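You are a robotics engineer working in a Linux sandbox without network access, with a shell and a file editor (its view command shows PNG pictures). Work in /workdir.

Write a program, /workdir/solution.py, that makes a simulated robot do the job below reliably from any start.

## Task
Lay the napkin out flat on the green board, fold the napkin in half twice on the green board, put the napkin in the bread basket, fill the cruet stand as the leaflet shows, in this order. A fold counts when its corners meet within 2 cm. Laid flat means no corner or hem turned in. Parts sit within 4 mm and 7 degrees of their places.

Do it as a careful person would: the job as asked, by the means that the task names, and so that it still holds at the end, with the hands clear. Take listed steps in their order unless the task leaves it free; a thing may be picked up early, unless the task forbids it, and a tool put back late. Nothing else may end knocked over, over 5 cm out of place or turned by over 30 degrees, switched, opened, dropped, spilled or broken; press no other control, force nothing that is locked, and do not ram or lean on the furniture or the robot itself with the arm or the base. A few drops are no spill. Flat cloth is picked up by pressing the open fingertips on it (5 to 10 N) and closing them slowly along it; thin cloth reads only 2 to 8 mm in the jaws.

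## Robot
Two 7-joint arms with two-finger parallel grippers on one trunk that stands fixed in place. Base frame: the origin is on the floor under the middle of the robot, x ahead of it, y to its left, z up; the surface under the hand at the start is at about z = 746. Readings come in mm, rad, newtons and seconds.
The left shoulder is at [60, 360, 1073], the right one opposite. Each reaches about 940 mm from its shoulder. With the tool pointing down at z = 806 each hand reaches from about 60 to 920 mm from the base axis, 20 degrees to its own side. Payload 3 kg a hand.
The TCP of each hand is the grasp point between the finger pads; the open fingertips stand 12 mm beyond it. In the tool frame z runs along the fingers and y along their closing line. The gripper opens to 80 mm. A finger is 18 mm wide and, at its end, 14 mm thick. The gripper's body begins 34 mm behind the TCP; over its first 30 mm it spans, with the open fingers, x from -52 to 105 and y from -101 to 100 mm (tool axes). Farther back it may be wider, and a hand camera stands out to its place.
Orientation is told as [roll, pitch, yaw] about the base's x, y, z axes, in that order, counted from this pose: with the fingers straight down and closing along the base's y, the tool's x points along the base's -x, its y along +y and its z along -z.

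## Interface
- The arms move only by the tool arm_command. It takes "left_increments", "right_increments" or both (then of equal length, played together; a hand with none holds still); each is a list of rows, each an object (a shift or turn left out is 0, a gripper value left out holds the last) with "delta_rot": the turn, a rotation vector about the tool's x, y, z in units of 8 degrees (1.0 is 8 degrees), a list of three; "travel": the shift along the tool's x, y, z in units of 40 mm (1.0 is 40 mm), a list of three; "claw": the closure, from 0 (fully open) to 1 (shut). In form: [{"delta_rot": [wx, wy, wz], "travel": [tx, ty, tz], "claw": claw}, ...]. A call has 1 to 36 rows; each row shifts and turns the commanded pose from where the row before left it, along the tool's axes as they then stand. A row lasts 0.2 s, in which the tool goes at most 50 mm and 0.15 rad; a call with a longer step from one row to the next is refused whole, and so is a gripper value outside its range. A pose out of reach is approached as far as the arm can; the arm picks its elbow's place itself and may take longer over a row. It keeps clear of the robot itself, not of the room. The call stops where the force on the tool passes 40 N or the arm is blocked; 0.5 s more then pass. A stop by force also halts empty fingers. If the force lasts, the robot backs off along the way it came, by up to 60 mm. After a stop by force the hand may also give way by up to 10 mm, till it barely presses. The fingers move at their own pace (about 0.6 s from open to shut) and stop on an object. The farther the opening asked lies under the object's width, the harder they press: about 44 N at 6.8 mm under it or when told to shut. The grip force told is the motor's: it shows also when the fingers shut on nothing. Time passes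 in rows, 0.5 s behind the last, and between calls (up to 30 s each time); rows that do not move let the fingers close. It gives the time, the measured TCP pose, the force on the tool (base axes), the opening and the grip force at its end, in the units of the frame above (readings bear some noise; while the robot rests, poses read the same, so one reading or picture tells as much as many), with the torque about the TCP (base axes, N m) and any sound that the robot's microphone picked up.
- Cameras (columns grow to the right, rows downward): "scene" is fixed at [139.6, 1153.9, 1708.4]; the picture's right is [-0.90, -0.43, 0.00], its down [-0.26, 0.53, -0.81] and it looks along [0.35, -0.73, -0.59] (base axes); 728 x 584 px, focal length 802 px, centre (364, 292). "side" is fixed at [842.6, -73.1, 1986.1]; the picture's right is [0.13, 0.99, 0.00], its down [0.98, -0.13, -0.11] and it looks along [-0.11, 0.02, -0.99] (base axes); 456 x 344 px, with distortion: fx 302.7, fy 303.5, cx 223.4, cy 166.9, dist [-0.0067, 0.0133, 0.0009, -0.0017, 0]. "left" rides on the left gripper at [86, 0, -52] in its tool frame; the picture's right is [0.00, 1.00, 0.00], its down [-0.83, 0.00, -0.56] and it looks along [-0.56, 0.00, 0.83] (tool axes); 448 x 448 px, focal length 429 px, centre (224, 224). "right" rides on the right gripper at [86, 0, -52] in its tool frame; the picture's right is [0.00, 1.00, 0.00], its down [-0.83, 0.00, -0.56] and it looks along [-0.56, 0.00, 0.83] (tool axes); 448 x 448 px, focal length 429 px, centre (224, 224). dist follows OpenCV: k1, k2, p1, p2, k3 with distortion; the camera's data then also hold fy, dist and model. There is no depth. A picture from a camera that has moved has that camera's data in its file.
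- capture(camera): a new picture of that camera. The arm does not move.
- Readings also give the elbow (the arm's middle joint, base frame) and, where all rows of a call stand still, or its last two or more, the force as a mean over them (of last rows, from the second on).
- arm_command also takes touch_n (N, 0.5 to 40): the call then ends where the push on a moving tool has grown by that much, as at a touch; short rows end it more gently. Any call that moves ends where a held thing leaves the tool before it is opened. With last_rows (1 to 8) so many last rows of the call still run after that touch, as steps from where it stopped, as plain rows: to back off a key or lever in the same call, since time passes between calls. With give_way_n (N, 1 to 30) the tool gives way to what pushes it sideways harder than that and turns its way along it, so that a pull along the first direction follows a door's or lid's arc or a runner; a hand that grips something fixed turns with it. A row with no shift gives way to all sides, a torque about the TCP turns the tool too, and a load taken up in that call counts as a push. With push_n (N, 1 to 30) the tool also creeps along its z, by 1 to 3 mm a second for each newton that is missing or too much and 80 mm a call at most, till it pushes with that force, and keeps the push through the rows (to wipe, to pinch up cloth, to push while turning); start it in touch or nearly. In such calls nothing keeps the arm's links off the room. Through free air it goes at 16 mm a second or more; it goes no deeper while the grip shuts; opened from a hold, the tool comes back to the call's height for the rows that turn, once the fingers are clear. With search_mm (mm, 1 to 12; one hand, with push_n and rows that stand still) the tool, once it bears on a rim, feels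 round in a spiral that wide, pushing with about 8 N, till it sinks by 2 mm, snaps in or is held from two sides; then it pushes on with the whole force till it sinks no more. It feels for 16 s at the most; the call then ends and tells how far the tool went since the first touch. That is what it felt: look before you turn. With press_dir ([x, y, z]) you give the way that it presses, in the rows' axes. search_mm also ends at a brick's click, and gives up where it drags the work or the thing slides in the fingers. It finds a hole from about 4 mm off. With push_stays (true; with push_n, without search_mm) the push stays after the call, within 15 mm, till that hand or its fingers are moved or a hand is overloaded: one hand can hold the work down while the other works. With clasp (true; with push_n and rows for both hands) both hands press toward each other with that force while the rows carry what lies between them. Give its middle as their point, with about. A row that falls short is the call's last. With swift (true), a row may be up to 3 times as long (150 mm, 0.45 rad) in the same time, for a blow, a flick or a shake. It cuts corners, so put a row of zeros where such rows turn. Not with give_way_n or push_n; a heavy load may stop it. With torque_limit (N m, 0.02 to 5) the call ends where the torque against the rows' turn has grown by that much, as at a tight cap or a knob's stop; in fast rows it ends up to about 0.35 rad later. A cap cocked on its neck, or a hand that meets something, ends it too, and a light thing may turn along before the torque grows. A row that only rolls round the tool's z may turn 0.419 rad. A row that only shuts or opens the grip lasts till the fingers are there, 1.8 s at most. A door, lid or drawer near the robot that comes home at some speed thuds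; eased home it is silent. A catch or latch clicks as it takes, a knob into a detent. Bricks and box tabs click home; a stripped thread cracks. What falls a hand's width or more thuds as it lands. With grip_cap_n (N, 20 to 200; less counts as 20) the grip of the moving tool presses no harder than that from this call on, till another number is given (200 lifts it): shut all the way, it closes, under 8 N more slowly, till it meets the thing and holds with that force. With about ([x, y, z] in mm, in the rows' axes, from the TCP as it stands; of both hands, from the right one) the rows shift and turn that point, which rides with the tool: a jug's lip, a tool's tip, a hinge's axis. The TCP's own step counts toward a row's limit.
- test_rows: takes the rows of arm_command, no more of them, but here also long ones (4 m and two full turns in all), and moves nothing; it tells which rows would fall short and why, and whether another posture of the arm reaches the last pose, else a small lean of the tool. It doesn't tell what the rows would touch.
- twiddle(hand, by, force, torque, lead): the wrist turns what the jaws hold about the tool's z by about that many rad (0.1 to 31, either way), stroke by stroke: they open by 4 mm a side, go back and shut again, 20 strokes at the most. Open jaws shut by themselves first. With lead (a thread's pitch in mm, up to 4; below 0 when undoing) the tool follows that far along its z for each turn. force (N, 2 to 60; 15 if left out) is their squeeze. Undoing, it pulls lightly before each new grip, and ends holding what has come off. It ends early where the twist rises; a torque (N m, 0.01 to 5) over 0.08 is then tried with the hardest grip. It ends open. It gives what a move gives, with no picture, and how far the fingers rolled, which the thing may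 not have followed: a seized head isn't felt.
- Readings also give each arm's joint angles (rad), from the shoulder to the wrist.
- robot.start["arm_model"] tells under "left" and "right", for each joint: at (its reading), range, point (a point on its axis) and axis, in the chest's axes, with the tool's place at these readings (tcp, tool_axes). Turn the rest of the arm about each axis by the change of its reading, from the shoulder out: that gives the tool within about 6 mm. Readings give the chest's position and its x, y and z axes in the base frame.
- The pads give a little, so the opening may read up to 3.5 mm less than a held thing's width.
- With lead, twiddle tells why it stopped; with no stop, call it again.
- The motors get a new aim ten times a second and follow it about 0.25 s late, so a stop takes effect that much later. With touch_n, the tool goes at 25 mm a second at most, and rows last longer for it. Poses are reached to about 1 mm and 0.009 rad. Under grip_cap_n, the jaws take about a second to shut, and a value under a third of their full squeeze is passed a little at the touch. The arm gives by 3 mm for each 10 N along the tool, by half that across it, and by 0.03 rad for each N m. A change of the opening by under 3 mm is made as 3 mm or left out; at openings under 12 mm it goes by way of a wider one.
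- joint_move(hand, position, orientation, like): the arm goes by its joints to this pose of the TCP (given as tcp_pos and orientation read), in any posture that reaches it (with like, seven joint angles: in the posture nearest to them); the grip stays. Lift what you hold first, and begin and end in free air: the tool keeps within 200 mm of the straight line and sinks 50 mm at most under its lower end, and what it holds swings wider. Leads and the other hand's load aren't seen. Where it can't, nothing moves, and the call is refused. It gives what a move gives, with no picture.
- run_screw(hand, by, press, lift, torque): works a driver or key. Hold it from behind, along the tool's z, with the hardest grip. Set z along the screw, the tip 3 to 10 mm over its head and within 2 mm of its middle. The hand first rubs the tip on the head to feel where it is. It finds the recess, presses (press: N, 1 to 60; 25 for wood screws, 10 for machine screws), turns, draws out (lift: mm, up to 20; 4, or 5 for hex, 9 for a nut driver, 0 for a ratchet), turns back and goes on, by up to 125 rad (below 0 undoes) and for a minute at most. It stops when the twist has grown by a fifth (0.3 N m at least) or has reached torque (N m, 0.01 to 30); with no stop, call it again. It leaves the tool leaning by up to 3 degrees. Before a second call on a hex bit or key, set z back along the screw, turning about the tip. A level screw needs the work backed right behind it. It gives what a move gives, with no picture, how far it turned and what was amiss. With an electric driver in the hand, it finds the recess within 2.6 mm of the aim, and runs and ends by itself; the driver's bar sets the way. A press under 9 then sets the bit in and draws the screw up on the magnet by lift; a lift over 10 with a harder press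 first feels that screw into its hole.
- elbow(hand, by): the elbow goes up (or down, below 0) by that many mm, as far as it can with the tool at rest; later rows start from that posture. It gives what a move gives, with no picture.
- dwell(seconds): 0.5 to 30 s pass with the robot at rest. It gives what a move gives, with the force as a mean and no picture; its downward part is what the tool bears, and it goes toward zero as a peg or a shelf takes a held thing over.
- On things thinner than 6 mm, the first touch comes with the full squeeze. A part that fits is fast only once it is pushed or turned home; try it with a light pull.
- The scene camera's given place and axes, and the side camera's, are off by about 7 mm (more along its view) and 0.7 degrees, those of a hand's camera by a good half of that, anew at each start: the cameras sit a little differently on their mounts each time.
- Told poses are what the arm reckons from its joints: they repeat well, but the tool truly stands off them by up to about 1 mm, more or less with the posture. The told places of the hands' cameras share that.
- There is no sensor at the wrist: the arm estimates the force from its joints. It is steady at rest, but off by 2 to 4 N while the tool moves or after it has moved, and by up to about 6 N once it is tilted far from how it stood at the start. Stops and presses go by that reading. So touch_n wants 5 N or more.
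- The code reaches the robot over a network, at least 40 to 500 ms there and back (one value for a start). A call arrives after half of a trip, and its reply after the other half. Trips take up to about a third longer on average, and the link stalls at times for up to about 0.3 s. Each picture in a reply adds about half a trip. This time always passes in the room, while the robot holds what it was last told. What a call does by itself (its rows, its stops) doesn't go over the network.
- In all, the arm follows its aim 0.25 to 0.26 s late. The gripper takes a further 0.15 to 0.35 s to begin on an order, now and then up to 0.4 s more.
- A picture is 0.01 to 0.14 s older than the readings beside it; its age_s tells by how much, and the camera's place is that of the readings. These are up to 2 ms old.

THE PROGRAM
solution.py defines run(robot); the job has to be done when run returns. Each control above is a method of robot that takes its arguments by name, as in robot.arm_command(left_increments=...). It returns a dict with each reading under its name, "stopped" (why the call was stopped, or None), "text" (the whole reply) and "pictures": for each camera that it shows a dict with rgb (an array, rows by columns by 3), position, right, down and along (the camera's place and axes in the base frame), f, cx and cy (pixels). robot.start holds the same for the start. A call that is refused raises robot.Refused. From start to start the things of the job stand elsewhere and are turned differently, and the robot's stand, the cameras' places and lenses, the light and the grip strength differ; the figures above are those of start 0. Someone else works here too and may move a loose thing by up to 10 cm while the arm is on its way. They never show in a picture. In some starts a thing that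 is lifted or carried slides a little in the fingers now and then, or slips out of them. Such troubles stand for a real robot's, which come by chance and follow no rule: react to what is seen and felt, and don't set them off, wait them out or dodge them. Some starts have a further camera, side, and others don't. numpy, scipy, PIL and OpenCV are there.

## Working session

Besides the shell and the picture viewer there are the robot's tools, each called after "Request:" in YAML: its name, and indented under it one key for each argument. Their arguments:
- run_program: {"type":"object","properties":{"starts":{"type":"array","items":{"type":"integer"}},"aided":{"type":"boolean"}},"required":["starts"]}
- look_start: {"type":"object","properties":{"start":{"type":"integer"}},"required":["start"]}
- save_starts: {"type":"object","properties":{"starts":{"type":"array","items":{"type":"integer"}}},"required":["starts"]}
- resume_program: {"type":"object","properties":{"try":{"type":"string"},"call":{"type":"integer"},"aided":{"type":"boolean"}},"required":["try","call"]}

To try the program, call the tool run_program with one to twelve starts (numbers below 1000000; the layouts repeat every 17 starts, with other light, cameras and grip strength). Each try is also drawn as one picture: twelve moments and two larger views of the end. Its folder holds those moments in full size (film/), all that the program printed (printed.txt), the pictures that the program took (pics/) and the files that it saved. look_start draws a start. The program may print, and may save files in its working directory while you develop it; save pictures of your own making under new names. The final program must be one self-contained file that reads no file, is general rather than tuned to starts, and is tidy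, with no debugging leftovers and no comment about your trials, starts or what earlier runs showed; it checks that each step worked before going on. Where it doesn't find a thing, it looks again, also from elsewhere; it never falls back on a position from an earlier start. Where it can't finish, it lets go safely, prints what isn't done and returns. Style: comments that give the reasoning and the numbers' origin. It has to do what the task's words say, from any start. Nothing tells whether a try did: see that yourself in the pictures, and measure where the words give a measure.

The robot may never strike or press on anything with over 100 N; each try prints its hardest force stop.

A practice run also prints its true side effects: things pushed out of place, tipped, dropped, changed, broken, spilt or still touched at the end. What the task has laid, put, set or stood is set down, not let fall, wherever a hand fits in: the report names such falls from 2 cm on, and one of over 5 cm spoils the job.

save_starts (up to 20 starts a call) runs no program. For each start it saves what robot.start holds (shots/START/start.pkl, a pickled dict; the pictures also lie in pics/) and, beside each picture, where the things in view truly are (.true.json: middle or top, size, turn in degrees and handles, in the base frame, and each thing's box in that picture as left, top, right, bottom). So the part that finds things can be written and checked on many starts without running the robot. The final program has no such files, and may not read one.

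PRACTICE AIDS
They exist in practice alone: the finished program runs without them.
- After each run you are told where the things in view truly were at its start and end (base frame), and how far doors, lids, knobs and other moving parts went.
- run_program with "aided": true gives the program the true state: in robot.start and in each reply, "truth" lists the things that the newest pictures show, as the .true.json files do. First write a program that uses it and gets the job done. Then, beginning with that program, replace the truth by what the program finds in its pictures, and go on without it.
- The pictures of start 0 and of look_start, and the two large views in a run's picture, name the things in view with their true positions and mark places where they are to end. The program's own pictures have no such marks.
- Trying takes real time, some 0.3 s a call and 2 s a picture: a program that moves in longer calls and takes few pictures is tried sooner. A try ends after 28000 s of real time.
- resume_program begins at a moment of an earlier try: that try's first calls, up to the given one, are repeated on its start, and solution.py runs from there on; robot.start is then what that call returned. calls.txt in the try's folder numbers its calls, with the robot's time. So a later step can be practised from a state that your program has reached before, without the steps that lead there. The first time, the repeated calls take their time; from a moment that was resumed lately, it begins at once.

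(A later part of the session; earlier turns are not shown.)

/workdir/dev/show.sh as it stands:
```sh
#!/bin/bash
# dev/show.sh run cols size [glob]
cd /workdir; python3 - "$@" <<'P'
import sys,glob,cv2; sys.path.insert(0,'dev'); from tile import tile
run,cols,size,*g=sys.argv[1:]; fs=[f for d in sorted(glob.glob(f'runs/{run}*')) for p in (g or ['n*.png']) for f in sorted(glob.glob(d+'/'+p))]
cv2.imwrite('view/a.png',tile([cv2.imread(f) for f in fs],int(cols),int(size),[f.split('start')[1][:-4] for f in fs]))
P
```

```bash
cd /workdir; cat src/i_parts.py src/j_cruet.py
```

```text
# ----------------------------------------------------------------------------- seeing the cruet set

class Part:
    """A part of the cruet set. Sizes in mm, heights from its foot, all measured in side views."""

    def __init__(self, name, hole, ring, rims, profile, grip, hues=None):
        self.name = name
        self.hole = np.array(hole, float)   # its place in the stand, as the leaflet and the coloured rings show
        self.ring = ring                    # inner and outer radius of that ring
        self.rims = rims                    # (height, radius) of the circles that show as edges from above
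        self.profile = np.array(profile)    # (height, radius) up its side; the first stretch is the coloured body
        self.grip = grip                    # (height, radius) where the pads hold it
        self.hues = hues                    # degrees; none for the white and the black shaker
        self.height, self.radius = profile[-1][0], profile[0][1]

    def posts(self, xy, foot):
        return [Post(xy, max(low[1], high[1]), foot + high[0]) for low, high in zip(self.profile, self.profile[1:])]

    def hull(self, xy, foot):
        return np.array([np.r_[xy + heading(a) * radius, foot + z] for a in range(0, 360, 30)
                         for z, radius in [*self.profile, self.profile[:2].mean(0)]])


BOTTLE = ([(2, 21), (40, 21), (77, 21), (121, 10.3)],
          [(0, 21), (77, 21), (88, 15), (97, 10), (121, 10.3), (123, 3), (140, 3)], (117, 10.3))
SHAKER = ([(2, 16), (30, 16), (62, 16.5), (66, 10)], [(0, 16), (52, 16), (62, 16.5), (66, 12)], (61, 16.5))
PARTS = [
    Part("chilli oil bottle", (0, 36), (13.6, 17), [(2, 13), (35, 13), (68, 13), (97, 8.2)],
         [(0, 13), (66, 13), (83, 8), (98, 8.2)], (94, 8.2), (8, 24)),
    Part("oil cruet", (-55.5, 30), (21.6, 24.8), *BOTTLE, (52, 85)),
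    Part("vinegar cruet", (55.5, 30), (21.6, 24.8), *BOTTLE, (-14, 7)),
    Part("toothpick holder", (0, -31.5), (16.6, 20), [(2, 16), (25, 16), (49, 16)],
         [(0, 16), (49, 16), (50, 10), (62, 10)], (47, 16), (21, 38)),
    Part("salt shaker", (-53.5, -31.5), (16.6, 20), *SHAKER),
    Part("pepper shaker", (53.5, -31.5), (16.6, 20), *SHAKER),
]
SALT, PEPPER = PARTS[-2:]
PLATE_Z = TABLE_Z + 27      # the stand's upper plate
FLOOR_Z = TABLE_Z + 8       # and its lower one, on which the parts stand


def edge_field(plan):
    """Edges as complex numbers at twice their direction, scaled by the contrast round about."""
    light = np.log(np.maximum(plan.rgb, 0) + 20)
    across, down = (ndimage.gaussian_filter(light, (0.8, 0.8, 0), order=o) for o in ((0, 1, 0), (1, 0, 0)))
    contrast = ndimage.gaussian_filter((across ** 2 + down ** 2).sum(-1), 2.5) + 6e-4
    return ((across + 1j * down) ** 2).sum(-1) / contrast * plan.seen


def circle_response(plan, field, radius, waves=2):
    """How well a circle of that radius round each point runs along edges; with no waves, the field's mean on it."""
    reach = math.ceil(radius * plan.scale) + 2
    offset = np.arange(-reach, reach + 1) + 1j * np.arange(-reach, reach + 1)[:, None]
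    band = np.exp(-(np.abs(offset) - radius * plan.scale) ** 2)
    return signal.fftconvolve(field, band * np.exp(-1j * waves * np.angle(offset)) / band.sum(), "same").real


def coloured_like(part, plan):
    hue, saturation, value = np.moveaxis(cv2.cvtColor(np.clip(cv2.blur(plan.rgb, (3, 3)), 0, 255), cv2.COLOR_RGB2HSV), -1, 0)
    if part.hues:
        return (saturation > 0.45) & (value > 25) & (np.abs(wrap(hue - np.mean(part.hues))) < np.ptp(part.hues) / 2)
    return (saturation < 0.4) | (value < 40)


def side_brightness(part, xy, view):
    """The body's brightness as a share of the cap's: from the lit side about 1 for salt and 0.5 for pepper."""
    side = on_level(np.tile(xy + unit(view.position[:2] - xy) * part.radius, (8, 1)), TABLE_Z + np.linspace(8, 38, 8))
    cap = on_level([xy + heading(a) * 0.8 * part.radius for a in range(0, 360, 30)], TABLE_Z + part.height - 2)
    return float(np.median(view.colours(side).mean(-1)) / np.median(view.colours(cap).mean(-1)))


def part_evidence(part, views, centre, half, scale=1.0, foot=TABLE_Z, sunk=False):
    """Maps of how well the part's rims and its colour are seen for each place where it might stand."""
    edges = colour = weight = 0.0
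    for view in views:
        circles = part.rims[-2:] if sunk else part.rims
        plans = [Plan(view, centre, half, foot + height, scale) for height, _ in circles]
        seen = np.all([plan.seen for plan in plans], 0)
        rims = np.mean([circle_response(plan, edge_field(plan), r) for plan, (_, r) in zip(plans, circles)], 0)
        # The lower body shows past the cap, more of it the more aslant it is seen.
        size = 2 * round(0.7 * part.radius * scale) + 1
        body = np.mean([cv2.blur(coloured_like(part, plan).astype(np.float32), (size, size)) for plan in plans[:2]], 0)
        edges, colour, weight = edges + rims * seen, colour + body * seen, weight + seen
    return plans[0].xy, edges / np.maximum(weight, 1), colour / np.maximum(weight, 1), weight


def peak(xy, score):
    """The place of a map's highest value, between its pixels, and that value."""
    best = np.unravel_index(np.argmax(score), score.shape)
    near = (score > 0.9 * score[best]) & (np.linalg.norm(xy - xy[best], axis=-1) < 3)
    weights = np.where(near, score - 0.9 * score[best], 0) + 1e-12 * near
    return (np.tensordot(weights, xy, 2) / weights.sum() if near.any() else xy[best]), float(score[best])


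def find_stand(views, centre, half, yaws, scale=1.0, least_seen=6.0):
    """Where the stand's rings lie best on edges, and how well (0.7 to 1.8). So many rings' worth must be in sight."""
    edges, seen = ({part.ring: 0.0 for part in PARTS} for _ in range(2))
    for view in views:
        plan = Plan(view, centre, half, PLATE_Z, scale)
        field = edge_field(plan)
        for ring in edges:
            edges[ring] += np.mean([circle_response(plan, field, radius) for radius in ring], 0, np.float32)
            seen[ring] += circle_response(plan, plan.seen, np.mean(ring), 0).astype(np.float32)

    def fit(xy, yaw):
        found, shown = (sum(plan.at(maps[part.ring], xy + rotation(yaw) @ part.hole) for part in PARTS) for maps in (edges, seen))
        return found / np.maximum(shown, least_seen)

    grid = plan.xy[::round(2 * scale), ::round(2 * scale)].reshape(-1, 2)
    grid = grid[np.linalg.norm(grid - centre, axis=-1) < half - 90]
    scores = np.array([fit(grid, yaw) for yaw in yaws])
    turn, spot = np.unravel_index(np.argmax(scores), scores.shape)
    # A single given yaw is kept as it is.
    free = len(yaws) > 1
    best = optimize.minimize(lambda x: -fit(grid[None, spot] + x[:2], yaws[turn] + free * x[2])[0], np.zeros(3), method="Nelder-Mead",
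                             options={"initial_simplex": np.eye(4, 3, -1), "xatol": 0.02})
    return Block(grid[spot] + best.x[:2], yaws[turn] + free * best.x[2], (88, 60), PLATE_Z), -best.fun


def find_parts(wanted, views, centre, half, room_at):
    """Where the wanted parts stand; the two shakers are not told apart. `room_at` gives the free room round points."""
    spots = {}
    for part in sorted(wanted, key=lambda p: p.hues is None):
        xy, edges, colour, weight = part_evidence(part, views, centre, half)
        room = np.min([room_at(on_level(xy, TABLE_Z + 10))] +
                      [np.linalg.norm(xy - spot, axis=-1) - other.radius for other, spot in spots.items()], 0)
        # A part's own rims score 0.5 to 1.1 and chance edges under 0.45; a second view makes it surer.
        spot, score = peak(xy, edges * (0.3 + colour) * np.minimum(weight, 2.5) ** 0.5 *
                           (room > part.radius - 4) * (edges > 0.42) * (colour > 0.2))
        if score > 0.45:
            spots[part] = spot
    return spots


def find_leaflet(views, board):
    """The leaflet's foot is a long step from the table to bright paper. Unseen, it is taken to touch the board."""
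    def step(leaflet):
        lines = on_level(leaflet.foot.world([[(u, v) for u in (-7, -3, 3, 7)] for v in range(-90, 91, 6)]), TABLE_Z)
        rises = [np.log(view.colours(lines[view.shows(lines).all(1)]).mean(-1) + 10) @ [-0.5, -0.5, 0.5, 0.5] for view in views]
        return np.clip(np.concatenate(rises), 0, 0.6).sum() / max(len(np.concatenate(rises)), len(lines))

    best = max((Leaflet(board, gap, turn) for gap in range(-10, 90, 3) for turn in range(-12, 13, 2)), key=step)
    return best if step(best) > 0.2 else Leaflet(board)


def find_lying(part, views, centre, half, step, level=TABLE_Z, room_at=None):
    """Where a part may lie on its side: a block whose first axis runs from foot to cap, and how well it fits (about 1)."""
    plans = [Plan(view, centre, half, level + part.radius) for view in views]
    weight = np.maximum(sum(plan.seen for plan in plans), 1)
    field = ndimage.gaussian_filter(sum(edge_field(plan) for plan in plans) / weight, 0.7)
    colour = 0.0
    for plan in plans:
        light = cv2.blur(plan.rgb.max(-1), (3, 3))
        light /= np.maximum(cv2.medianBlur(light.clip(0, 255).astype(np.uint8), 121), 1)
        shade = light > 1.15 if part is SALT else light < 0.8 if part is PEPPER else True
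        colour = colour + (coloured_like(part, plan) & shade & plan.seen) / weight
    # The template, as complex numbers: both sides, the foot, and on a shaker the two ends of its cap.
    side = (part.profile - [part.height / 2, 0]) @ [1, 1j]
    lines = [side, side.conj()] + [[end, end.conjugate()] for end in side[[0] if part.hues else [0, 1, 3]]]
    lines = [np.array([(a + (b - a) * k, b - a) for a, b in zip(line, line[1:])
                       for k in np.arange(0.5, abs(b - a), step) / abs(b - a)]).T for line in lines]
    body = (np.linspace(side[0].real + 3, side[1].real - 3, 8) + np.linspace(-0.7j, 0.7j, 5)[:, None] * part.radius).ravel()
    likely = (cv2.blur(colour, (part.radius,) * 2) > 0.4) & (np.abs(plans[0].xy - centre).max(-1) < half - 78)
    if room_at:
        likely &= room_at(on_level(plans[0].xy, TABLE_Z + 10)) > 8
    places = np.argwhere(likely & (np.indices(likely.shape).sum(0) % step == 0))

    def under(image, z):
        return image[places[:, :1] + z.imag.round().astype(int), places[:, 1:] + z.real.round().astype(int)]

    best = None, 0.0
    for yaw in range(0, 360, 2 * step) if len(places) else ():
        turn = np.exp(1j * math.radians(yaw))
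        edges = [-(under(field, z * turn) @ np.exp(-2j * np.angle(way * turn))).real / len(z) for z, way in lines]
        # The geometric mean asks for every line: two long edges side by side are not enough.
        score = np.exp(np.log(np.maximum(edges, 0.02)).mean(0)) * under(colour, body * turn).mean(1)
        if score.max() > best[1]:
            best = Block(plans[0].xy[tuple(places[np.argmax(score)])], yaw, (part.height / 2, part.radius),
                         level + 2 * part.radius), score.max()
    return best


# ----------------------------------------------------------------------------- filling the cruet stand

HOVER_Z = TABLE_Z + 180     # open fingertips clear the bottles' spouts by over 20 mm
JAW_ROOM = 9.0              # on each side of a part, coming down; half of it going up from the stand
# A hole leaves under 1 mm of play and the aim is good to 1.5 mm or so: places to try, nearest first.
HOLE_SEARCH = [np.zeros(2)] + [heading(a) * r for r, n in ((1.7, 60), (3.3, 30)) for a in range(0, 360, n)]


def best_grip(planner, poses, opening, obstacles):
    """Of some poses for the left hand, the cost and the one with most room that can also go straight up."""
    spare = np.minimum(reach_left("left", poses), reach_left("left", raised(poses, 60)))
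    poses, spare = poses[spare > 8], spare[spare > 8]
    if len(poses):
        near = [o for o in obstacles if o.distance(poses[0, :3]) < 330]
        gap = np.min([planner.clearance(raised(poses, dz), opening, near) for dz in (0, 14, 32)], 0)
        cost = 160 / np.maximum(gap, 0.1) + 300 / spare + np.linalg.norm(poses[:, 4:], axis=1) / 4 + np.abs(poses[:, 3] + 45) / 60
        if gap[np.argmin(cost)] > 2.5:
            return cost.min(), poses[np.argmin(cost)]
    return math.inf, None


def round_about(xy, z, lean):
    """The poses at a point that lean only about the closing line, so that the pads stay upright."""
    return np.array([pose(xy, z, yaw, heading(yaw) * lean) for yaw in range(-200, 130, 6)])


class Cruets:
    """Fills the stand with the left hand, bottles first, as the leaflet's steps go."""

    def __init__(self, worker):
        self.worker = worker
        self.stand = self.leaflet = None
        self.standing = {}      # the places of the parts that stand on the table
        self.lying = {}         # the blocks of those that have fallen over
        self.seated = []

    def solids(self, without=None):
        upright = [(part, xy, self.worker.surface(xy)) for part, xy in self.standing.items() if part is not without]
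        upright += [(part, self.stand.world(part.hole), FLOOR_Z) for part in self.seated]
        handle = Post(self.stand.world((0, 4)), 7, TABLE_Z + 114)
        return ([self.stand, handle, self.leaflet] + [post for part, *place in upright for post in part.posts(*place)] +
                [block for part, block in self.lying.items() if part is not without])

    def above_all(self):
        """The empty hand travels higher than any part, since parts may have been moved."""
        worker, board = self.worker, self.worker.board
        worker.obstacles = [Block(board.centre, board.yaw, (600, 900), TABLE_Z + 150), self.leaflet or Leaflet(board)]

    def room_at(self, points):
        """How far points are from where no loose part can be: the stand, the leaflet, before the table."""
        before = self.worker.board.local(points)[..., 0] + self.worker.board.half[0] + 45
        return np.min([self.stand.distance(points), self.leaflet.distance(points) + 10, before], 0)

    def survey(self):
        """Find stand, leaflet and parts from above; look from more places while something is missing."""
        worker, board = self.worker, self.worker.board
        self.above_all()
        wanted = [part for part in PARTS if part not in self.seated]
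        centre, views, known = board.world((0, 310)), [], self.standing
        for places in ([(-90, 290, -175, 0), (130, 300, -175, 0), (130, 490, -175, 0), (-90, 490, -175, 0)],
                       [(-120, 90, -175, 0), (90, 70, -175, 0), (40, 200, -60, 20), (60, 560, -110, 15), (0, 400, 0, 25)]):
            for *local, yaw, slant in places:
                with contextlib.suppress(GiveUp):
                    views.append(worker.look("left", on_level(board.world(local), TABLE_Z), 480, yaw, slant))
            self.leaflet, score = find_leaflet(views, board), 0
            if self.seated:
                _, score = find_stand([self.stand_view(copy.copy(v)) for v in views], self.stand.centre, 95, [self.stand.yaw], 1, 1.5)
            if score < 0.7:
                self.stand, score = find_stand(views, centre, 440, range(0, 360, 3))
            self.lying = {part: block for part in wanted if (block := self.search_lying(part, views, centre, 1))}
            self.standing = find_parts([part for part in wanted if part not in self.lying], views, centre, 400,
                                       lambda p: np.min([self.room_at(p)] + [b.distance(p) for b in self.lying.values()], 0))
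            debug("survey", score, self.stand.centre, self.stand.yaw, {p.name[:4]: s for p, s in self.standing.items()},
                  {p.name[:4]: (s.centre, s.yaw) for p, s in self.lying.items()})
            if score > 0.7 and len(self.standing) + len(self.lying) == len(wanted):
                break
        if score < 0.55:
            raise GiveUp("the cruet stand is not to be seen")
        shakers = [self.standing.pop(part) for part in (SALT, PEPPER) if part in self.standing]
        for xy in shakers:
            self.standing.setdefault(self.which_shaker(xy, known), xy)
        for part in set(wanted) - set(self.standing) - set(self.lying):
            if block := self.search_lying(part, views, centre, 4):
                self.lying[part] = block

    def search_lying(self, part, views, centre, tries):
        """Go over the likeliest places where the part may lie on its side, and make sure from close above."""
        empty = []
        for _ in range(tries):
            guess, score = find_lying(part, views, centre, 460, 3,
                                      room_at=lambda p: np.min([self.room_at(p)] + [e.distance(p) for e in empty], 0))
            if score < 0.2:
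                break
            with contextlib.suppress(GiveUp):
                view = self.worker.look("left", on_level(guess.centre, TABLE_Z + 20), 320, -170)
                block, score = find_lying(part, [view], guess.centre, 100, 1, self.worker.surface(guess.centre))
                debug("lying?", part.name, score)
                if score > 0.65:
                    return block
            empty.append(Post(guess.centre, 30, TABLE_Z + 100))
        return None

    def which_shaker(self, xy, known):
        """In its own shadow salt looks nearly as dark as pepper, so a shaker is seen from two sides."""
        for part in (SALT, PEPPER):
            if part in known and norm(known[part] - xy) < 10:
                return part
        light = max(side_brightness(SALT, xy, self.worker.look("left", on_level(xy, TABLE_Z + 30), 330, yaw, 25)) for yaw in (-70, 10))
        debug("shaker", light)
        return SALT if light > 0.75 else PEPPER

    def stand_view(self, view):
        """The view without what the seated parts, the stand's handle and a held part cover."""
        for part in self.seated:
            view.hide(part.hull(self.stand.world(part.hole), FLOOR_Z))
        view.hide([np.r_[self.stand.world((0, 4)) + heading(a) * radius, z] for a in range(0, 360, 45)
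                   for z, radius in ((PLATE_Z, 3), (TABLE_Z + 113, 7))])
        if len(self.worker.load):
            view.hide(hand_points(self.worker.at("left"), self.worker.load))
        return view

    def stands_in_hole(self, part):
        """Seen aslant, a cap lies well beside its ring in the picture, so an empty hole is not taken for it."""
        self.above_all()
        hole = self.stand.world(part.hole)
        for yaw in (self.worker.aim["left"][3], -120, 0):
            view = self.worker.look("left", on_level(hole, FLOOR_Z + part.height), 260, yaw, 24)
            xy, edges, _, _ = part_evidence(part, [view], hole, 30, 2, FLOOR_Z, sunk=True)
            spot, score = peak(xy, edges * (np.linalg.norm(xy - hole, axis=-1) < 5))
            debug("  in", part.name, score, spot - hole)
            if score > 0.42:
                return True
        return False

    def plan(self, part):
        """The poses that take the part and that seat it: the same lean for both keeps it upright."""
        solids, xy, (height, radius) = self.solids(part), self.standing[part], part.grip
        options = [(best_grip(self.worker, round_about(xy, self.worker.surface(xy) + height, lean), 2 * (radius + JAW_ROOM), solids),
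                    best_grip(self.worker, round_about(self.stand.world(part.hole), FLOOR_Z + height, lean), 2 * radius + JAW_ROOM, solids))
                   for lean in range(-48, 49, 6)]
        (_, take), (_, seat) = min(options, key=lambda pair: pair[0][0] + pair[1][0])
        if take is None or seat is None:
            raise GiveUp(f"the hand has no room round the {part.name}")
        return take, seat

    def close_on(self, p, radius, fast_to):
        """Come down from the hover with open jaws, feeling for the last stretch, and grip."""
        worker, opening = self.worker, 2 * (radius + JAW_ROOM)
        stopped = (worker.move({"left": [raised(p, HOVER_Z - p[2]), raised(p, fast_to)]}, 20, opening) or
                   worker.move({"left": p}, 4, touch_n=12))
        if not stopped:
            worker.grip(["left"], np.r_[np.linspace(opening, 2 * radius, 4), 0, 0], grip_cap_n=200)
        debug("grip", stopped, worker.width("left"), worker.at("left") - p)
        return not stopped and self.holds(radius)

    def holds(self, radius):
        return -6 < self.worker.width("left") - 2 * radius < 3

    def take(self, part, p):
        """Look once more from just above, then grip the part. False if it is no longer there."""
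        worker = self.worker
        self.above_all()
        if worker.go({"left": raised(p, HOVER_Z - p[2])}, 2 * (part.grip[1] + JAW_ROOM)):
            return False
        xy, edges, colour, _ = part_evidence(part, [worker.picture("left")], p[:2], 30, 2, p[2] - part.grip[0])
        spot, score = peak(xy, edges * (colour > 0.2))
        debug("hover", part.name, score, spot - p[:2])
        if score < 0.42 or norm(spot - p[:2]) > 10:
            return False
        p[:2] = spot
        return self.close_on(p, part.grip[1], part.height - part.grip[0] + 16)

    def carry(self, goal, radius, rise):
        """Lift what is held and bring it to a pose; False if it is lost on the way."""
        worker = self.worker
        stopped = worker.move({"left": raised(worker.aim["left"], rise)}, 15)
        stopped = stopped or not self.holds(radius) or worker.go({"left": goal}, step=30)
        debug("carry", stopped, worker.width("left"), worker.at("left"))
        return not stopped and self.holds(radius)

    def lower(self, p, start):
        """Down until the held part touches; slowly, since a stop comes 0.25 s late. Returns the height left."""
        worker = self.worker
        over = np.r_[p[:2], worker.aim["left"][2], p[3:]]
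        if not worker.move({"left": [over, raised(p, start)]}, 15):
            worker.move({"left": raised(p, -8)}, 2, touch_n=6)
        return worker.at("left")[2] - p[2]

    def seat(self, part, p):
        """Carry the held part over its hole and let it down. False if it was lost or did not go in."""
        worker = self.worker
        # From 125 mm up the camera sees the hole beyond the part's foot.
        if not self.carry(raised(p, 125), part.grip[1], 45):
            return False
        stand, score = find_stand([self.stand_view(worker.picture("left"))], self.stand.centre, 100, [self.stand.yaw], 2, 1.5)
        debug("stand", score, stand.centre - self.stand.centre)
        if score < 0.5 or norm(stand.centre - self.stand.centre) > 6:
            return False
        start = 42
        for offset in HOLE_SEARCH:
            p[:2] = stand.world(part.hole) + offset
            # The upper plate is 19 mm over the floor. A foot that rubs in the hole goes on if the hand yields.
            first = self.lower(p, start)
            if first > 3:
                worker.grip(["left"], [0] * 10, push_n=8, give_way_n=2, press_dir=(-axes(p)[2]).tolist())
            height = worker.at("left")[2] - p[2]
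            debug("down", first, worker.at("left") - p, worker.force("left"))
            if height < 10 or not self.holds(part.grip[1]):
                return self.holds(part.grip[1])
            start = height + 7
            worker.move({"left": raised(worker.aim["left"], start + p[2] - worker.aim["left"][2])}, 10)
        return False

    def let_go(self, radius):
        worker = self.worker
        worker.grip(["left"], [2 * radius + JAW_ROOM] * 4)
        worker.load = np.zeros((0, 3))
        worker.move({"left": raised(worker.aim["left"], max(HOVER_Z - worker.aim["left"][2], 0))}, 20)

    def move_in(self, part):
        """One try with a standing part. If it does not go in, it is set down again where it stood."""
        worker, radius = self.worker, part.grip[1]
        take, seat = self.plan(part)
        done = False
        if self.take(part, take):
            worker.obstacles = self.solids(part)
            worker.load = (part.hull(take[:2], take[2] - part.grip[0]) - take[:3]) @ axes(take)
            done = self.seat(part, seat)
            if not done and self.holds(radius) and self.carry(raised(take, 50), radius, 30):
                self.lower(take, 25)
        self.let_go(radius)
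        return done

    def stand_up(self, part):
        """Set a fallen part on its foot on the free board; if the hand has no room for that, first lay it there.

        Held by the cap with the tool leaning 52 degrees toward the cap's end, a quarter turn stands it up."""
        worker, block, solids = self.worker, self.lying[part], self.solids(part)
        places = [worker.board.world((u, v)) for u in (-60, 40, -140) for v in (40, -60, 110)]
        xy = max(places, key=lambda place: min(min(o.distance(on_level(place, BOARD_Z + 10)) for o in solids), 130))
        z, (height, radius) = max(block.top - part.radius, block.top - 2 * part.radius + 16.5), part.grip
        yaws = wrap(block.yaw) + np.array([-360, 0])
        poses = np.array([pose(block.world((height - 4 - part.height / 2, 0)), z, yaw, heading(yaw) * -52) for yaw in yaws])
        _, take = best_grip(worker, poses, 2 * (radius + JAW_ROOM), solids)
        _, put = best_grip(worker, round_about(xy, BOARD_Z + height - 4, 38), 2 * radius + JAW_ROOM, solids)
        upright = take is not None and put is not None
        if not upright:
            radius, middle = part.radius, block.world((-0.12 * part.height, 0))
            poses = np.array([pose(middle, z, yaw, heading(yaw) * lean) for yaw in np.r_[yaws, yaws + 180] for lean in range(-30, 31, 10)])
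            _, take = best_grip(worker, poses, 2 * (radius + JAW_ROOM), solids)
            if take is None:
                raise GiveUp(f"the hand has no room round the fallen {part.name}")
            turn = wrap(take[3] - 100 - block.yaw + 45) - 45 - take[3]
            put = pose(xy, z + BOARD_Z - worker.surface(middle), take[3] + turn, rotation(turn) @ take[4:])
        debug("stand up", part.name, upright, take, put)
        self.above_all()
        if not worker.go({"left": raised(take, HOVER_Z - take[2])}, 2 * (radius + JAW_ROOM)) and self.close_on(take, radius, 45):
            worker.obstacles = solids
            worker.load = (on_level(np.vstack([block.corners(), block.centre]), block.top - 2 * part.radius) - take[:3]) @ axes(take)
            if self.carry(raised(put, 30), radius, 40):
                debug("put", self.lower(put, 18))
                if upright:
                    del self.lying[part]
                    self.standing[part] = xy
            elif self.holds(radius) and self.carry(raised(take, 40), radius, 5):
                self.lower(take, 20)
        self.let_go(radius)

    def fill(self):
        self.survey()
        for part in PARTS:
            for _ in range(14):
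                if part in self.lying:
                    self.stand_up(part)
                if part not in self.lying and (part not in self.standing or self.move_in(part)) and self.stands_in_hole(part):
                    self.standing.pop(part, None)
                    self.seated.append(part)
                    break
                self.survey()
            else:
                raise GiveUp(f"the {part.name} is not in the cruet stand")
```

```bash
cd /workdir; dev/show.sh 084 4 400 'pics/19[58]_right.png' 'pics/20[147]_right.png' 'pics/210_right.png' 'pics/21[36]_right.png'
```

```text
(no output)
```

View /workdir/view/a.png

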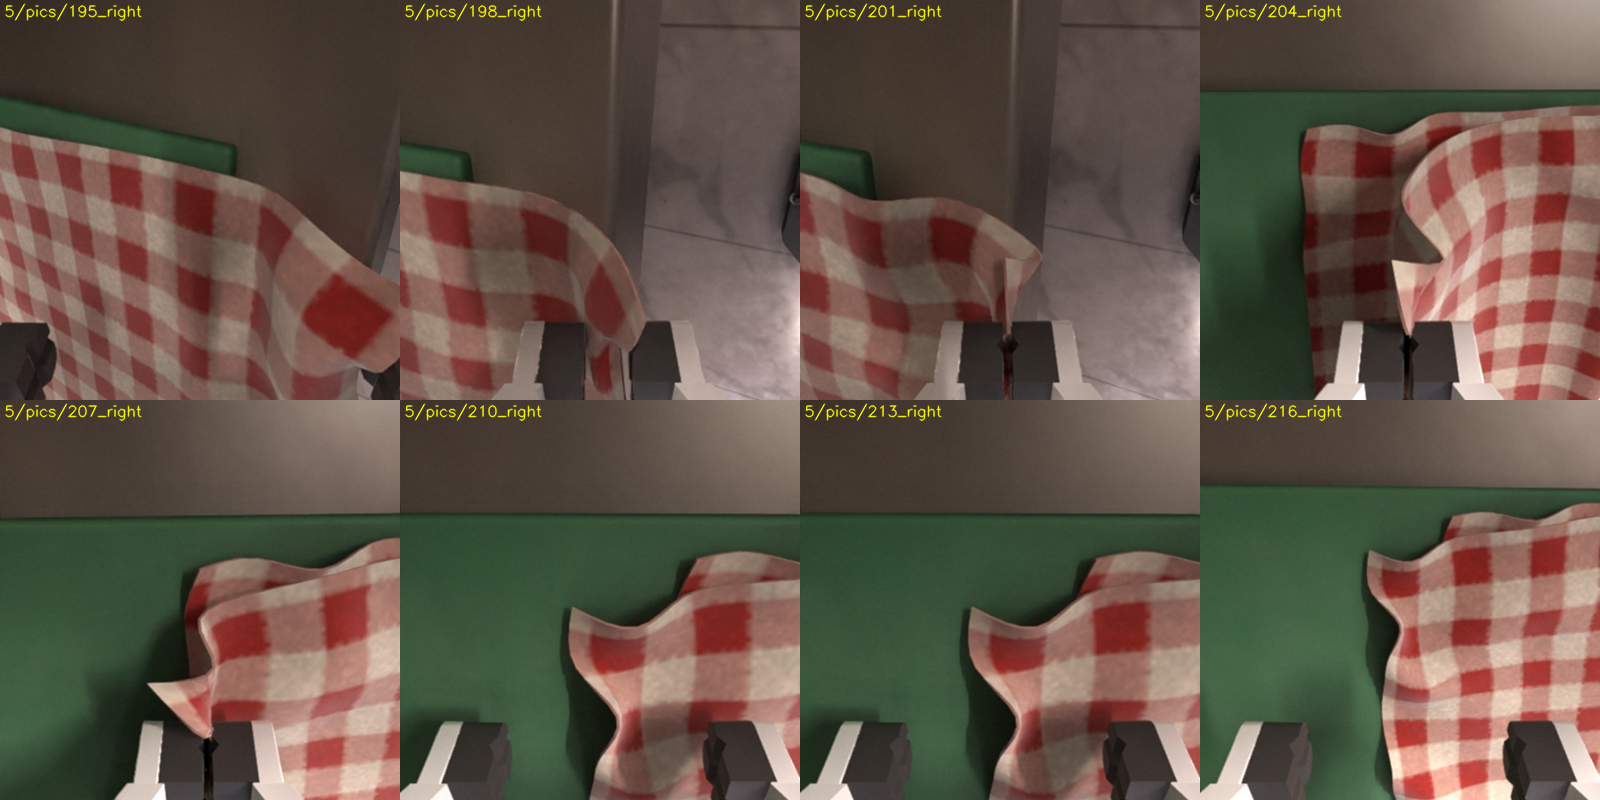

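```bash
cd /workdir; cut -c1-200 runs/085*/debug.txt | grep -v '^\[-30 38\|^\[12 52\|^\[-3 9 22'; for r in 080 081; do echo == $r; grep -v '^   w' runs/${r}*/debug.txt | cut -c1-170 | tail -22; done
```

```text
case 451 [61 -61] [-9 -9]
[-90 98 8 79] [93 93] gap 2.68 miss [0.95 0.44] [0.32 -0.05 -0.84] [0.38 0.13 0.31 2.69 -0.05 0.12 -0.84] 
[-90 44 21 79] [77 77] gap 2.68 miss [0.90 0.91] [-0.84 -0.66 -0.14] [1.48 0.44 -0.81 2.70 -0.60 -0.32 -0.20] 
[-63 69 35 79] [67 67] gap 2.68 miss [0.40 0.95] [-1.13 -0.39 -0.20] [1.89 0.65 -1.13 2.76 -0.38 -0.48 -0.22] 
[-63 69 22 0] [66 66] gap 2.68 miss [0.62 0.50] [-0.93 -0.60 -0.18] [1.61 0.42 -0.92 2.74 -0.59 -0.31 -0.19] 
[-48 112 15 0] [79 79] gap 2.68 miss [0.81 0.66] [-0.22 -0.51 -0.44] [0.85 0.11 -0.21 2.72 -0.48 0.02 -0.47] 
[30 200 0 0] [187 187] gap 2.68 miss [0.58 0.46] [0.07 0.21 -1.15] [0.53 0.04 0.06 2.38 0.22 0.64 -1.15] 
case 451 [61 -61] [-4 -4]
[-90 98 8 79] [104 104] gap -25.4 miss [0.35 0.22] [0.55 -0.45 -0.50] [0.34 0.13 0.33 2.65 -0.33 0.23 -0.59] 
[-90 44 21 79] [85 85] gap -25.4 miss [0.44 0.98] [0.09 -1.66 0.65] [0.82 0.30 -0.22 2.51 -1.62 0.09 0.65] 
[-63 69 35 79] [74 74] gap -25.4 miss [0.99 1.12] [0.12 -1.94 0.94] [0.85 0.21 -0.18 2.51 -1.95 0.30 0.98] 
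[-63 69 22 0] [74 74] gap -25.4 miss [0.56 0.57] [0.10 -1.63 0.63] [0.83 0.25 -0.20 2.55 -1.62 0.12 0.66] 
[-48 112 15 0] [89 89] gap -25.4 miss [0.82 0.89] [0.26 -0.78 -0.21] [0.64 0.10 0.01 2.67 -0.68 0.16 -0.28] 
[30 200 0 0] [198 198] gap -25.4 miss [0.81 1.13] [0.40 0.05 -1.00] [0.47 0.06 0.13 2.35 0.08 0.70 -1.02] 
case 351 [11 -111] [-15 -15]
[-30 -16 21 79] [105 47] gap 36 miss [0.34 1.18] [0.19 0.45 -1.12] [1.37 0.49 -0.50 2.51 2.79 0.26 -3.4] 
  !! 26  [left (row 2: joint 6 at its end (1 is at the shoulder); short by ] sw [-16 -27]
[-3 9 35 79] [96 40] gap 36 miss [21.9 12.3] [-0.42 0.05 -0.58] [1.85 0.61 -0.87 2.57 2.85 0.35 -3.3] the left hand fell short by 22 mm
[90 140 0 0] [163 109] gap 36 miss [0.95 0.76] [0.98 -0.09 -0.85] [1.43 0.04 -0.85 2.61 0.62 0.43 -1.55] 
case 301 [11 -111] [-15 -15]
[-30 -16 21 79] [80 19] gap 36 miss [0.23 0.80] [-0.26 0.13 -0.58] [1.70 0.50 -0.66 2.62 2.86 0.30 -3.3] 
  !! 36  [left (row 1: joint 6 at its end (1 is at the shoulder); short by ] sw [-19 -27]
[-3 9 35 79] [70 10] gap 36 miss [32 25.8] [-0.49 -0.03 -0.38] [1.98 0.60 -0.85 2.65 2.85 0.34 -3.2] the left hand fell short by 32 mm
[90 140 0 0] [125 66] gap 36 miss [0.99 1.04] [1.24 -0.18 -0.73] [1.38 -0.12 -0.77 2.77 0.40 0.33 -1.33] 
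case 301 [11 -111] [-20 -5]
[-30 -16 21 79] [78 24] gap 21.7 miss [0.62 0.50] [-0.56 2.85 -3.2] [0.60 0.37 0.10 2.62 -2.33 0.27 1.41] 
[-3 9 35 79] [68 11] gap 21.7 miss [0.73 0.34] [-0.97 2.85 -2.88] [0.67 0.24 0.11 2.72 -2.28 0.50 1.42] 
[90 140 0 0] [114 86] gap 21.7 miss [1.23 0.53] [-1.01 1.00 -1.62] [0.43 -0.07 0.21 2.71 0.20 0.45 -1.10] 
case 251 [61 -61] [-15 -15]
[-30 -16 21 79] [25 25] gap 36 miss [0.65 0.91] [-2.08 -2.37 0.98] [2.05 0.60 -0.73 2.57 2.86 0.22 -3.0] 
[-3 9 35 79] [13 13] gap 36 miss [0.47 0.52] [-1.96 -2.41 1.06] [2.51 0.89 -0.99 2.61 2.85 0.24 -2.71] 
[90 140 0 0] [54 54] gap 36 miss [0.52 0.78] [-1.59 -1.20 -0.05] [1.61 -0.14 -0.83 2.81 0.30 0.26 -1.08] 
case 251 [61 -61] [-10 -10]
[-30 -16 21 79] [28 28] gap 8.3 miss [0.53 0.56] [-0.42 0.14 -0.41] [1.63 0.58 -0.42 2.89 0.14 -0.57 -0.42] 
[-3 9 35 79] [16 16] gap 8.3 miss [0.73 1.14] [-0.90 0.01 -0.04] [2.24 0.80 -0.90 2.94 0.01 -0.57 -0.04] 
[90 140 0 0] [66 66] gap 8.3 miss [0.59 0.37] [0.27 0.41 -1.11] [0.53 -0.09 0.30 2.77 0.41 0.36 -1.11] 
== 080
basket [844 -443] -10.1 [124 124]
edge -244 [-1.40 2.70 -1.00] stopped in row 9 (right hand): the force on the tool changed by as much as was asked; the commanded pose now lies on the row's line, as far a
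  snap 1 0.99 [[765 93 748] [760 -225 750] [431 -229 748] [461 77 763]] 763
t 249 area 1.00 [] [[0.88 0] [0.80 1] [0.58 None] [0.50 None]] [[326 337 341 334] [[7.7 23.4 7.2 7.0] 2.18]]
smooth [454 82] 6 33
  snap 2 0.99 [[765 93 748] [760 -225 750] [431 -229 748] [448 89 764]] 764
t 267 area 1.00 [] [[0.87 0] [0.80 1] [0.74 1] [0.57 None]] [[326 337 340 334] [[8.3 11.3 7.8 6.6] 1.83]]
hem [-86 -76] [-163 -11.2] 1.59
slide [432 -71] [332 -97] 1.59 [left right]
  snap 3 0.97 [[664 77 748] [666 -240 750] [337 -255 740] [341 66 755]] 758
folded? [325 337 333 332] [7.2 9.2 9.5 7.3] 4.1 2.00
hem [15.0 16.3] [-260 -35] 0.21
scoop None [0.00 1.80] [0.00 10.3]
  snap 4 0.97 [[664 77 748] [666 -240 750] [338 -253 742] [346 66 758]] 758
folded? [325 338 333 332] [7.5 10.5 8.9 7.0] 4.1 1.99
hem [15.0 16.2] [-260 -36] 0.20
scoop None [2.60 1.80] [0.00 10.3]
  snap 5 0.51 [[673 80 747] [669 -242 751] [674 -244 751] [664 79 748]] 759
folded? [163 339 175 333] [5.2 0.05 5.9 3.2] 1.90 1.03
GIVEUP the napkin does not lie folded in the basket
== 081
t 267 area 1.00 [] [[0.89 0] [0.79 1] [0.72 1] [0.58 None]] [[325 336 340 335] [[8.5 11.8 6.7 7.2] 2.07]]
hem [-86 -77] [-162 -11.4] 1.54
slide [433 -71] [328 -97] 1.54 [left right]
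  snap 3 0.97 [[660 77 748] [663 -241 750] [335 -255 735] [334 62 752]] 758
folded? [161 162] [-1.36 -3.6] [6.6 8.7 9.0 7.0] 3.8
hem [17.3 19.4] [-262 -37] 0.36
scoop None [1.80 1.80] [0.00 9.9]
  snap 4 0.50 [[668 79 747] [665 -242 750] [670 -246 751] [662 78 748]] 758
folded? [-0.55 4.5] [2.44 -2.10] [5.0 0.23 5.3 4.2] 1.40
end [-314 -152] [-11.2 142] 89
slide [586 -87] [498 -110] 92 [right]
  snap 5 0.50 [[369 2.00 741] [682 -92 749] [687 -89 750] [369 -5.0 742]] 764
folded? [172 153] [-9.0 -3.8] [10.0 5.6 3.4 0.10] 3.4
end [-21.2 41] [-254 -17.8] 14.9
slide [504 -121] [498 -110] 15.3 [right]
  snap 6 0.49 [[338 -24.0 737] [664 -35 749] [667 -31 750] [339 -30 739]] 762
folded? [173 153] [-10.3 -1.69] [9.0 4.4 0.77 0.51] 2.48
end [12.0 30] [-265 -49] 0.50
scoop None [1.80] [0.00]
  snap 7 0.36 [[430 34 747] [669 -32 749] [673 -29.0 750] [656 -43 769]] 777
folded? [127 10.0] [50 -6.7] [1.70 29.6 15.6 8.5] 13.7
GIVEUP the napkin does not lie folded in the basket
```

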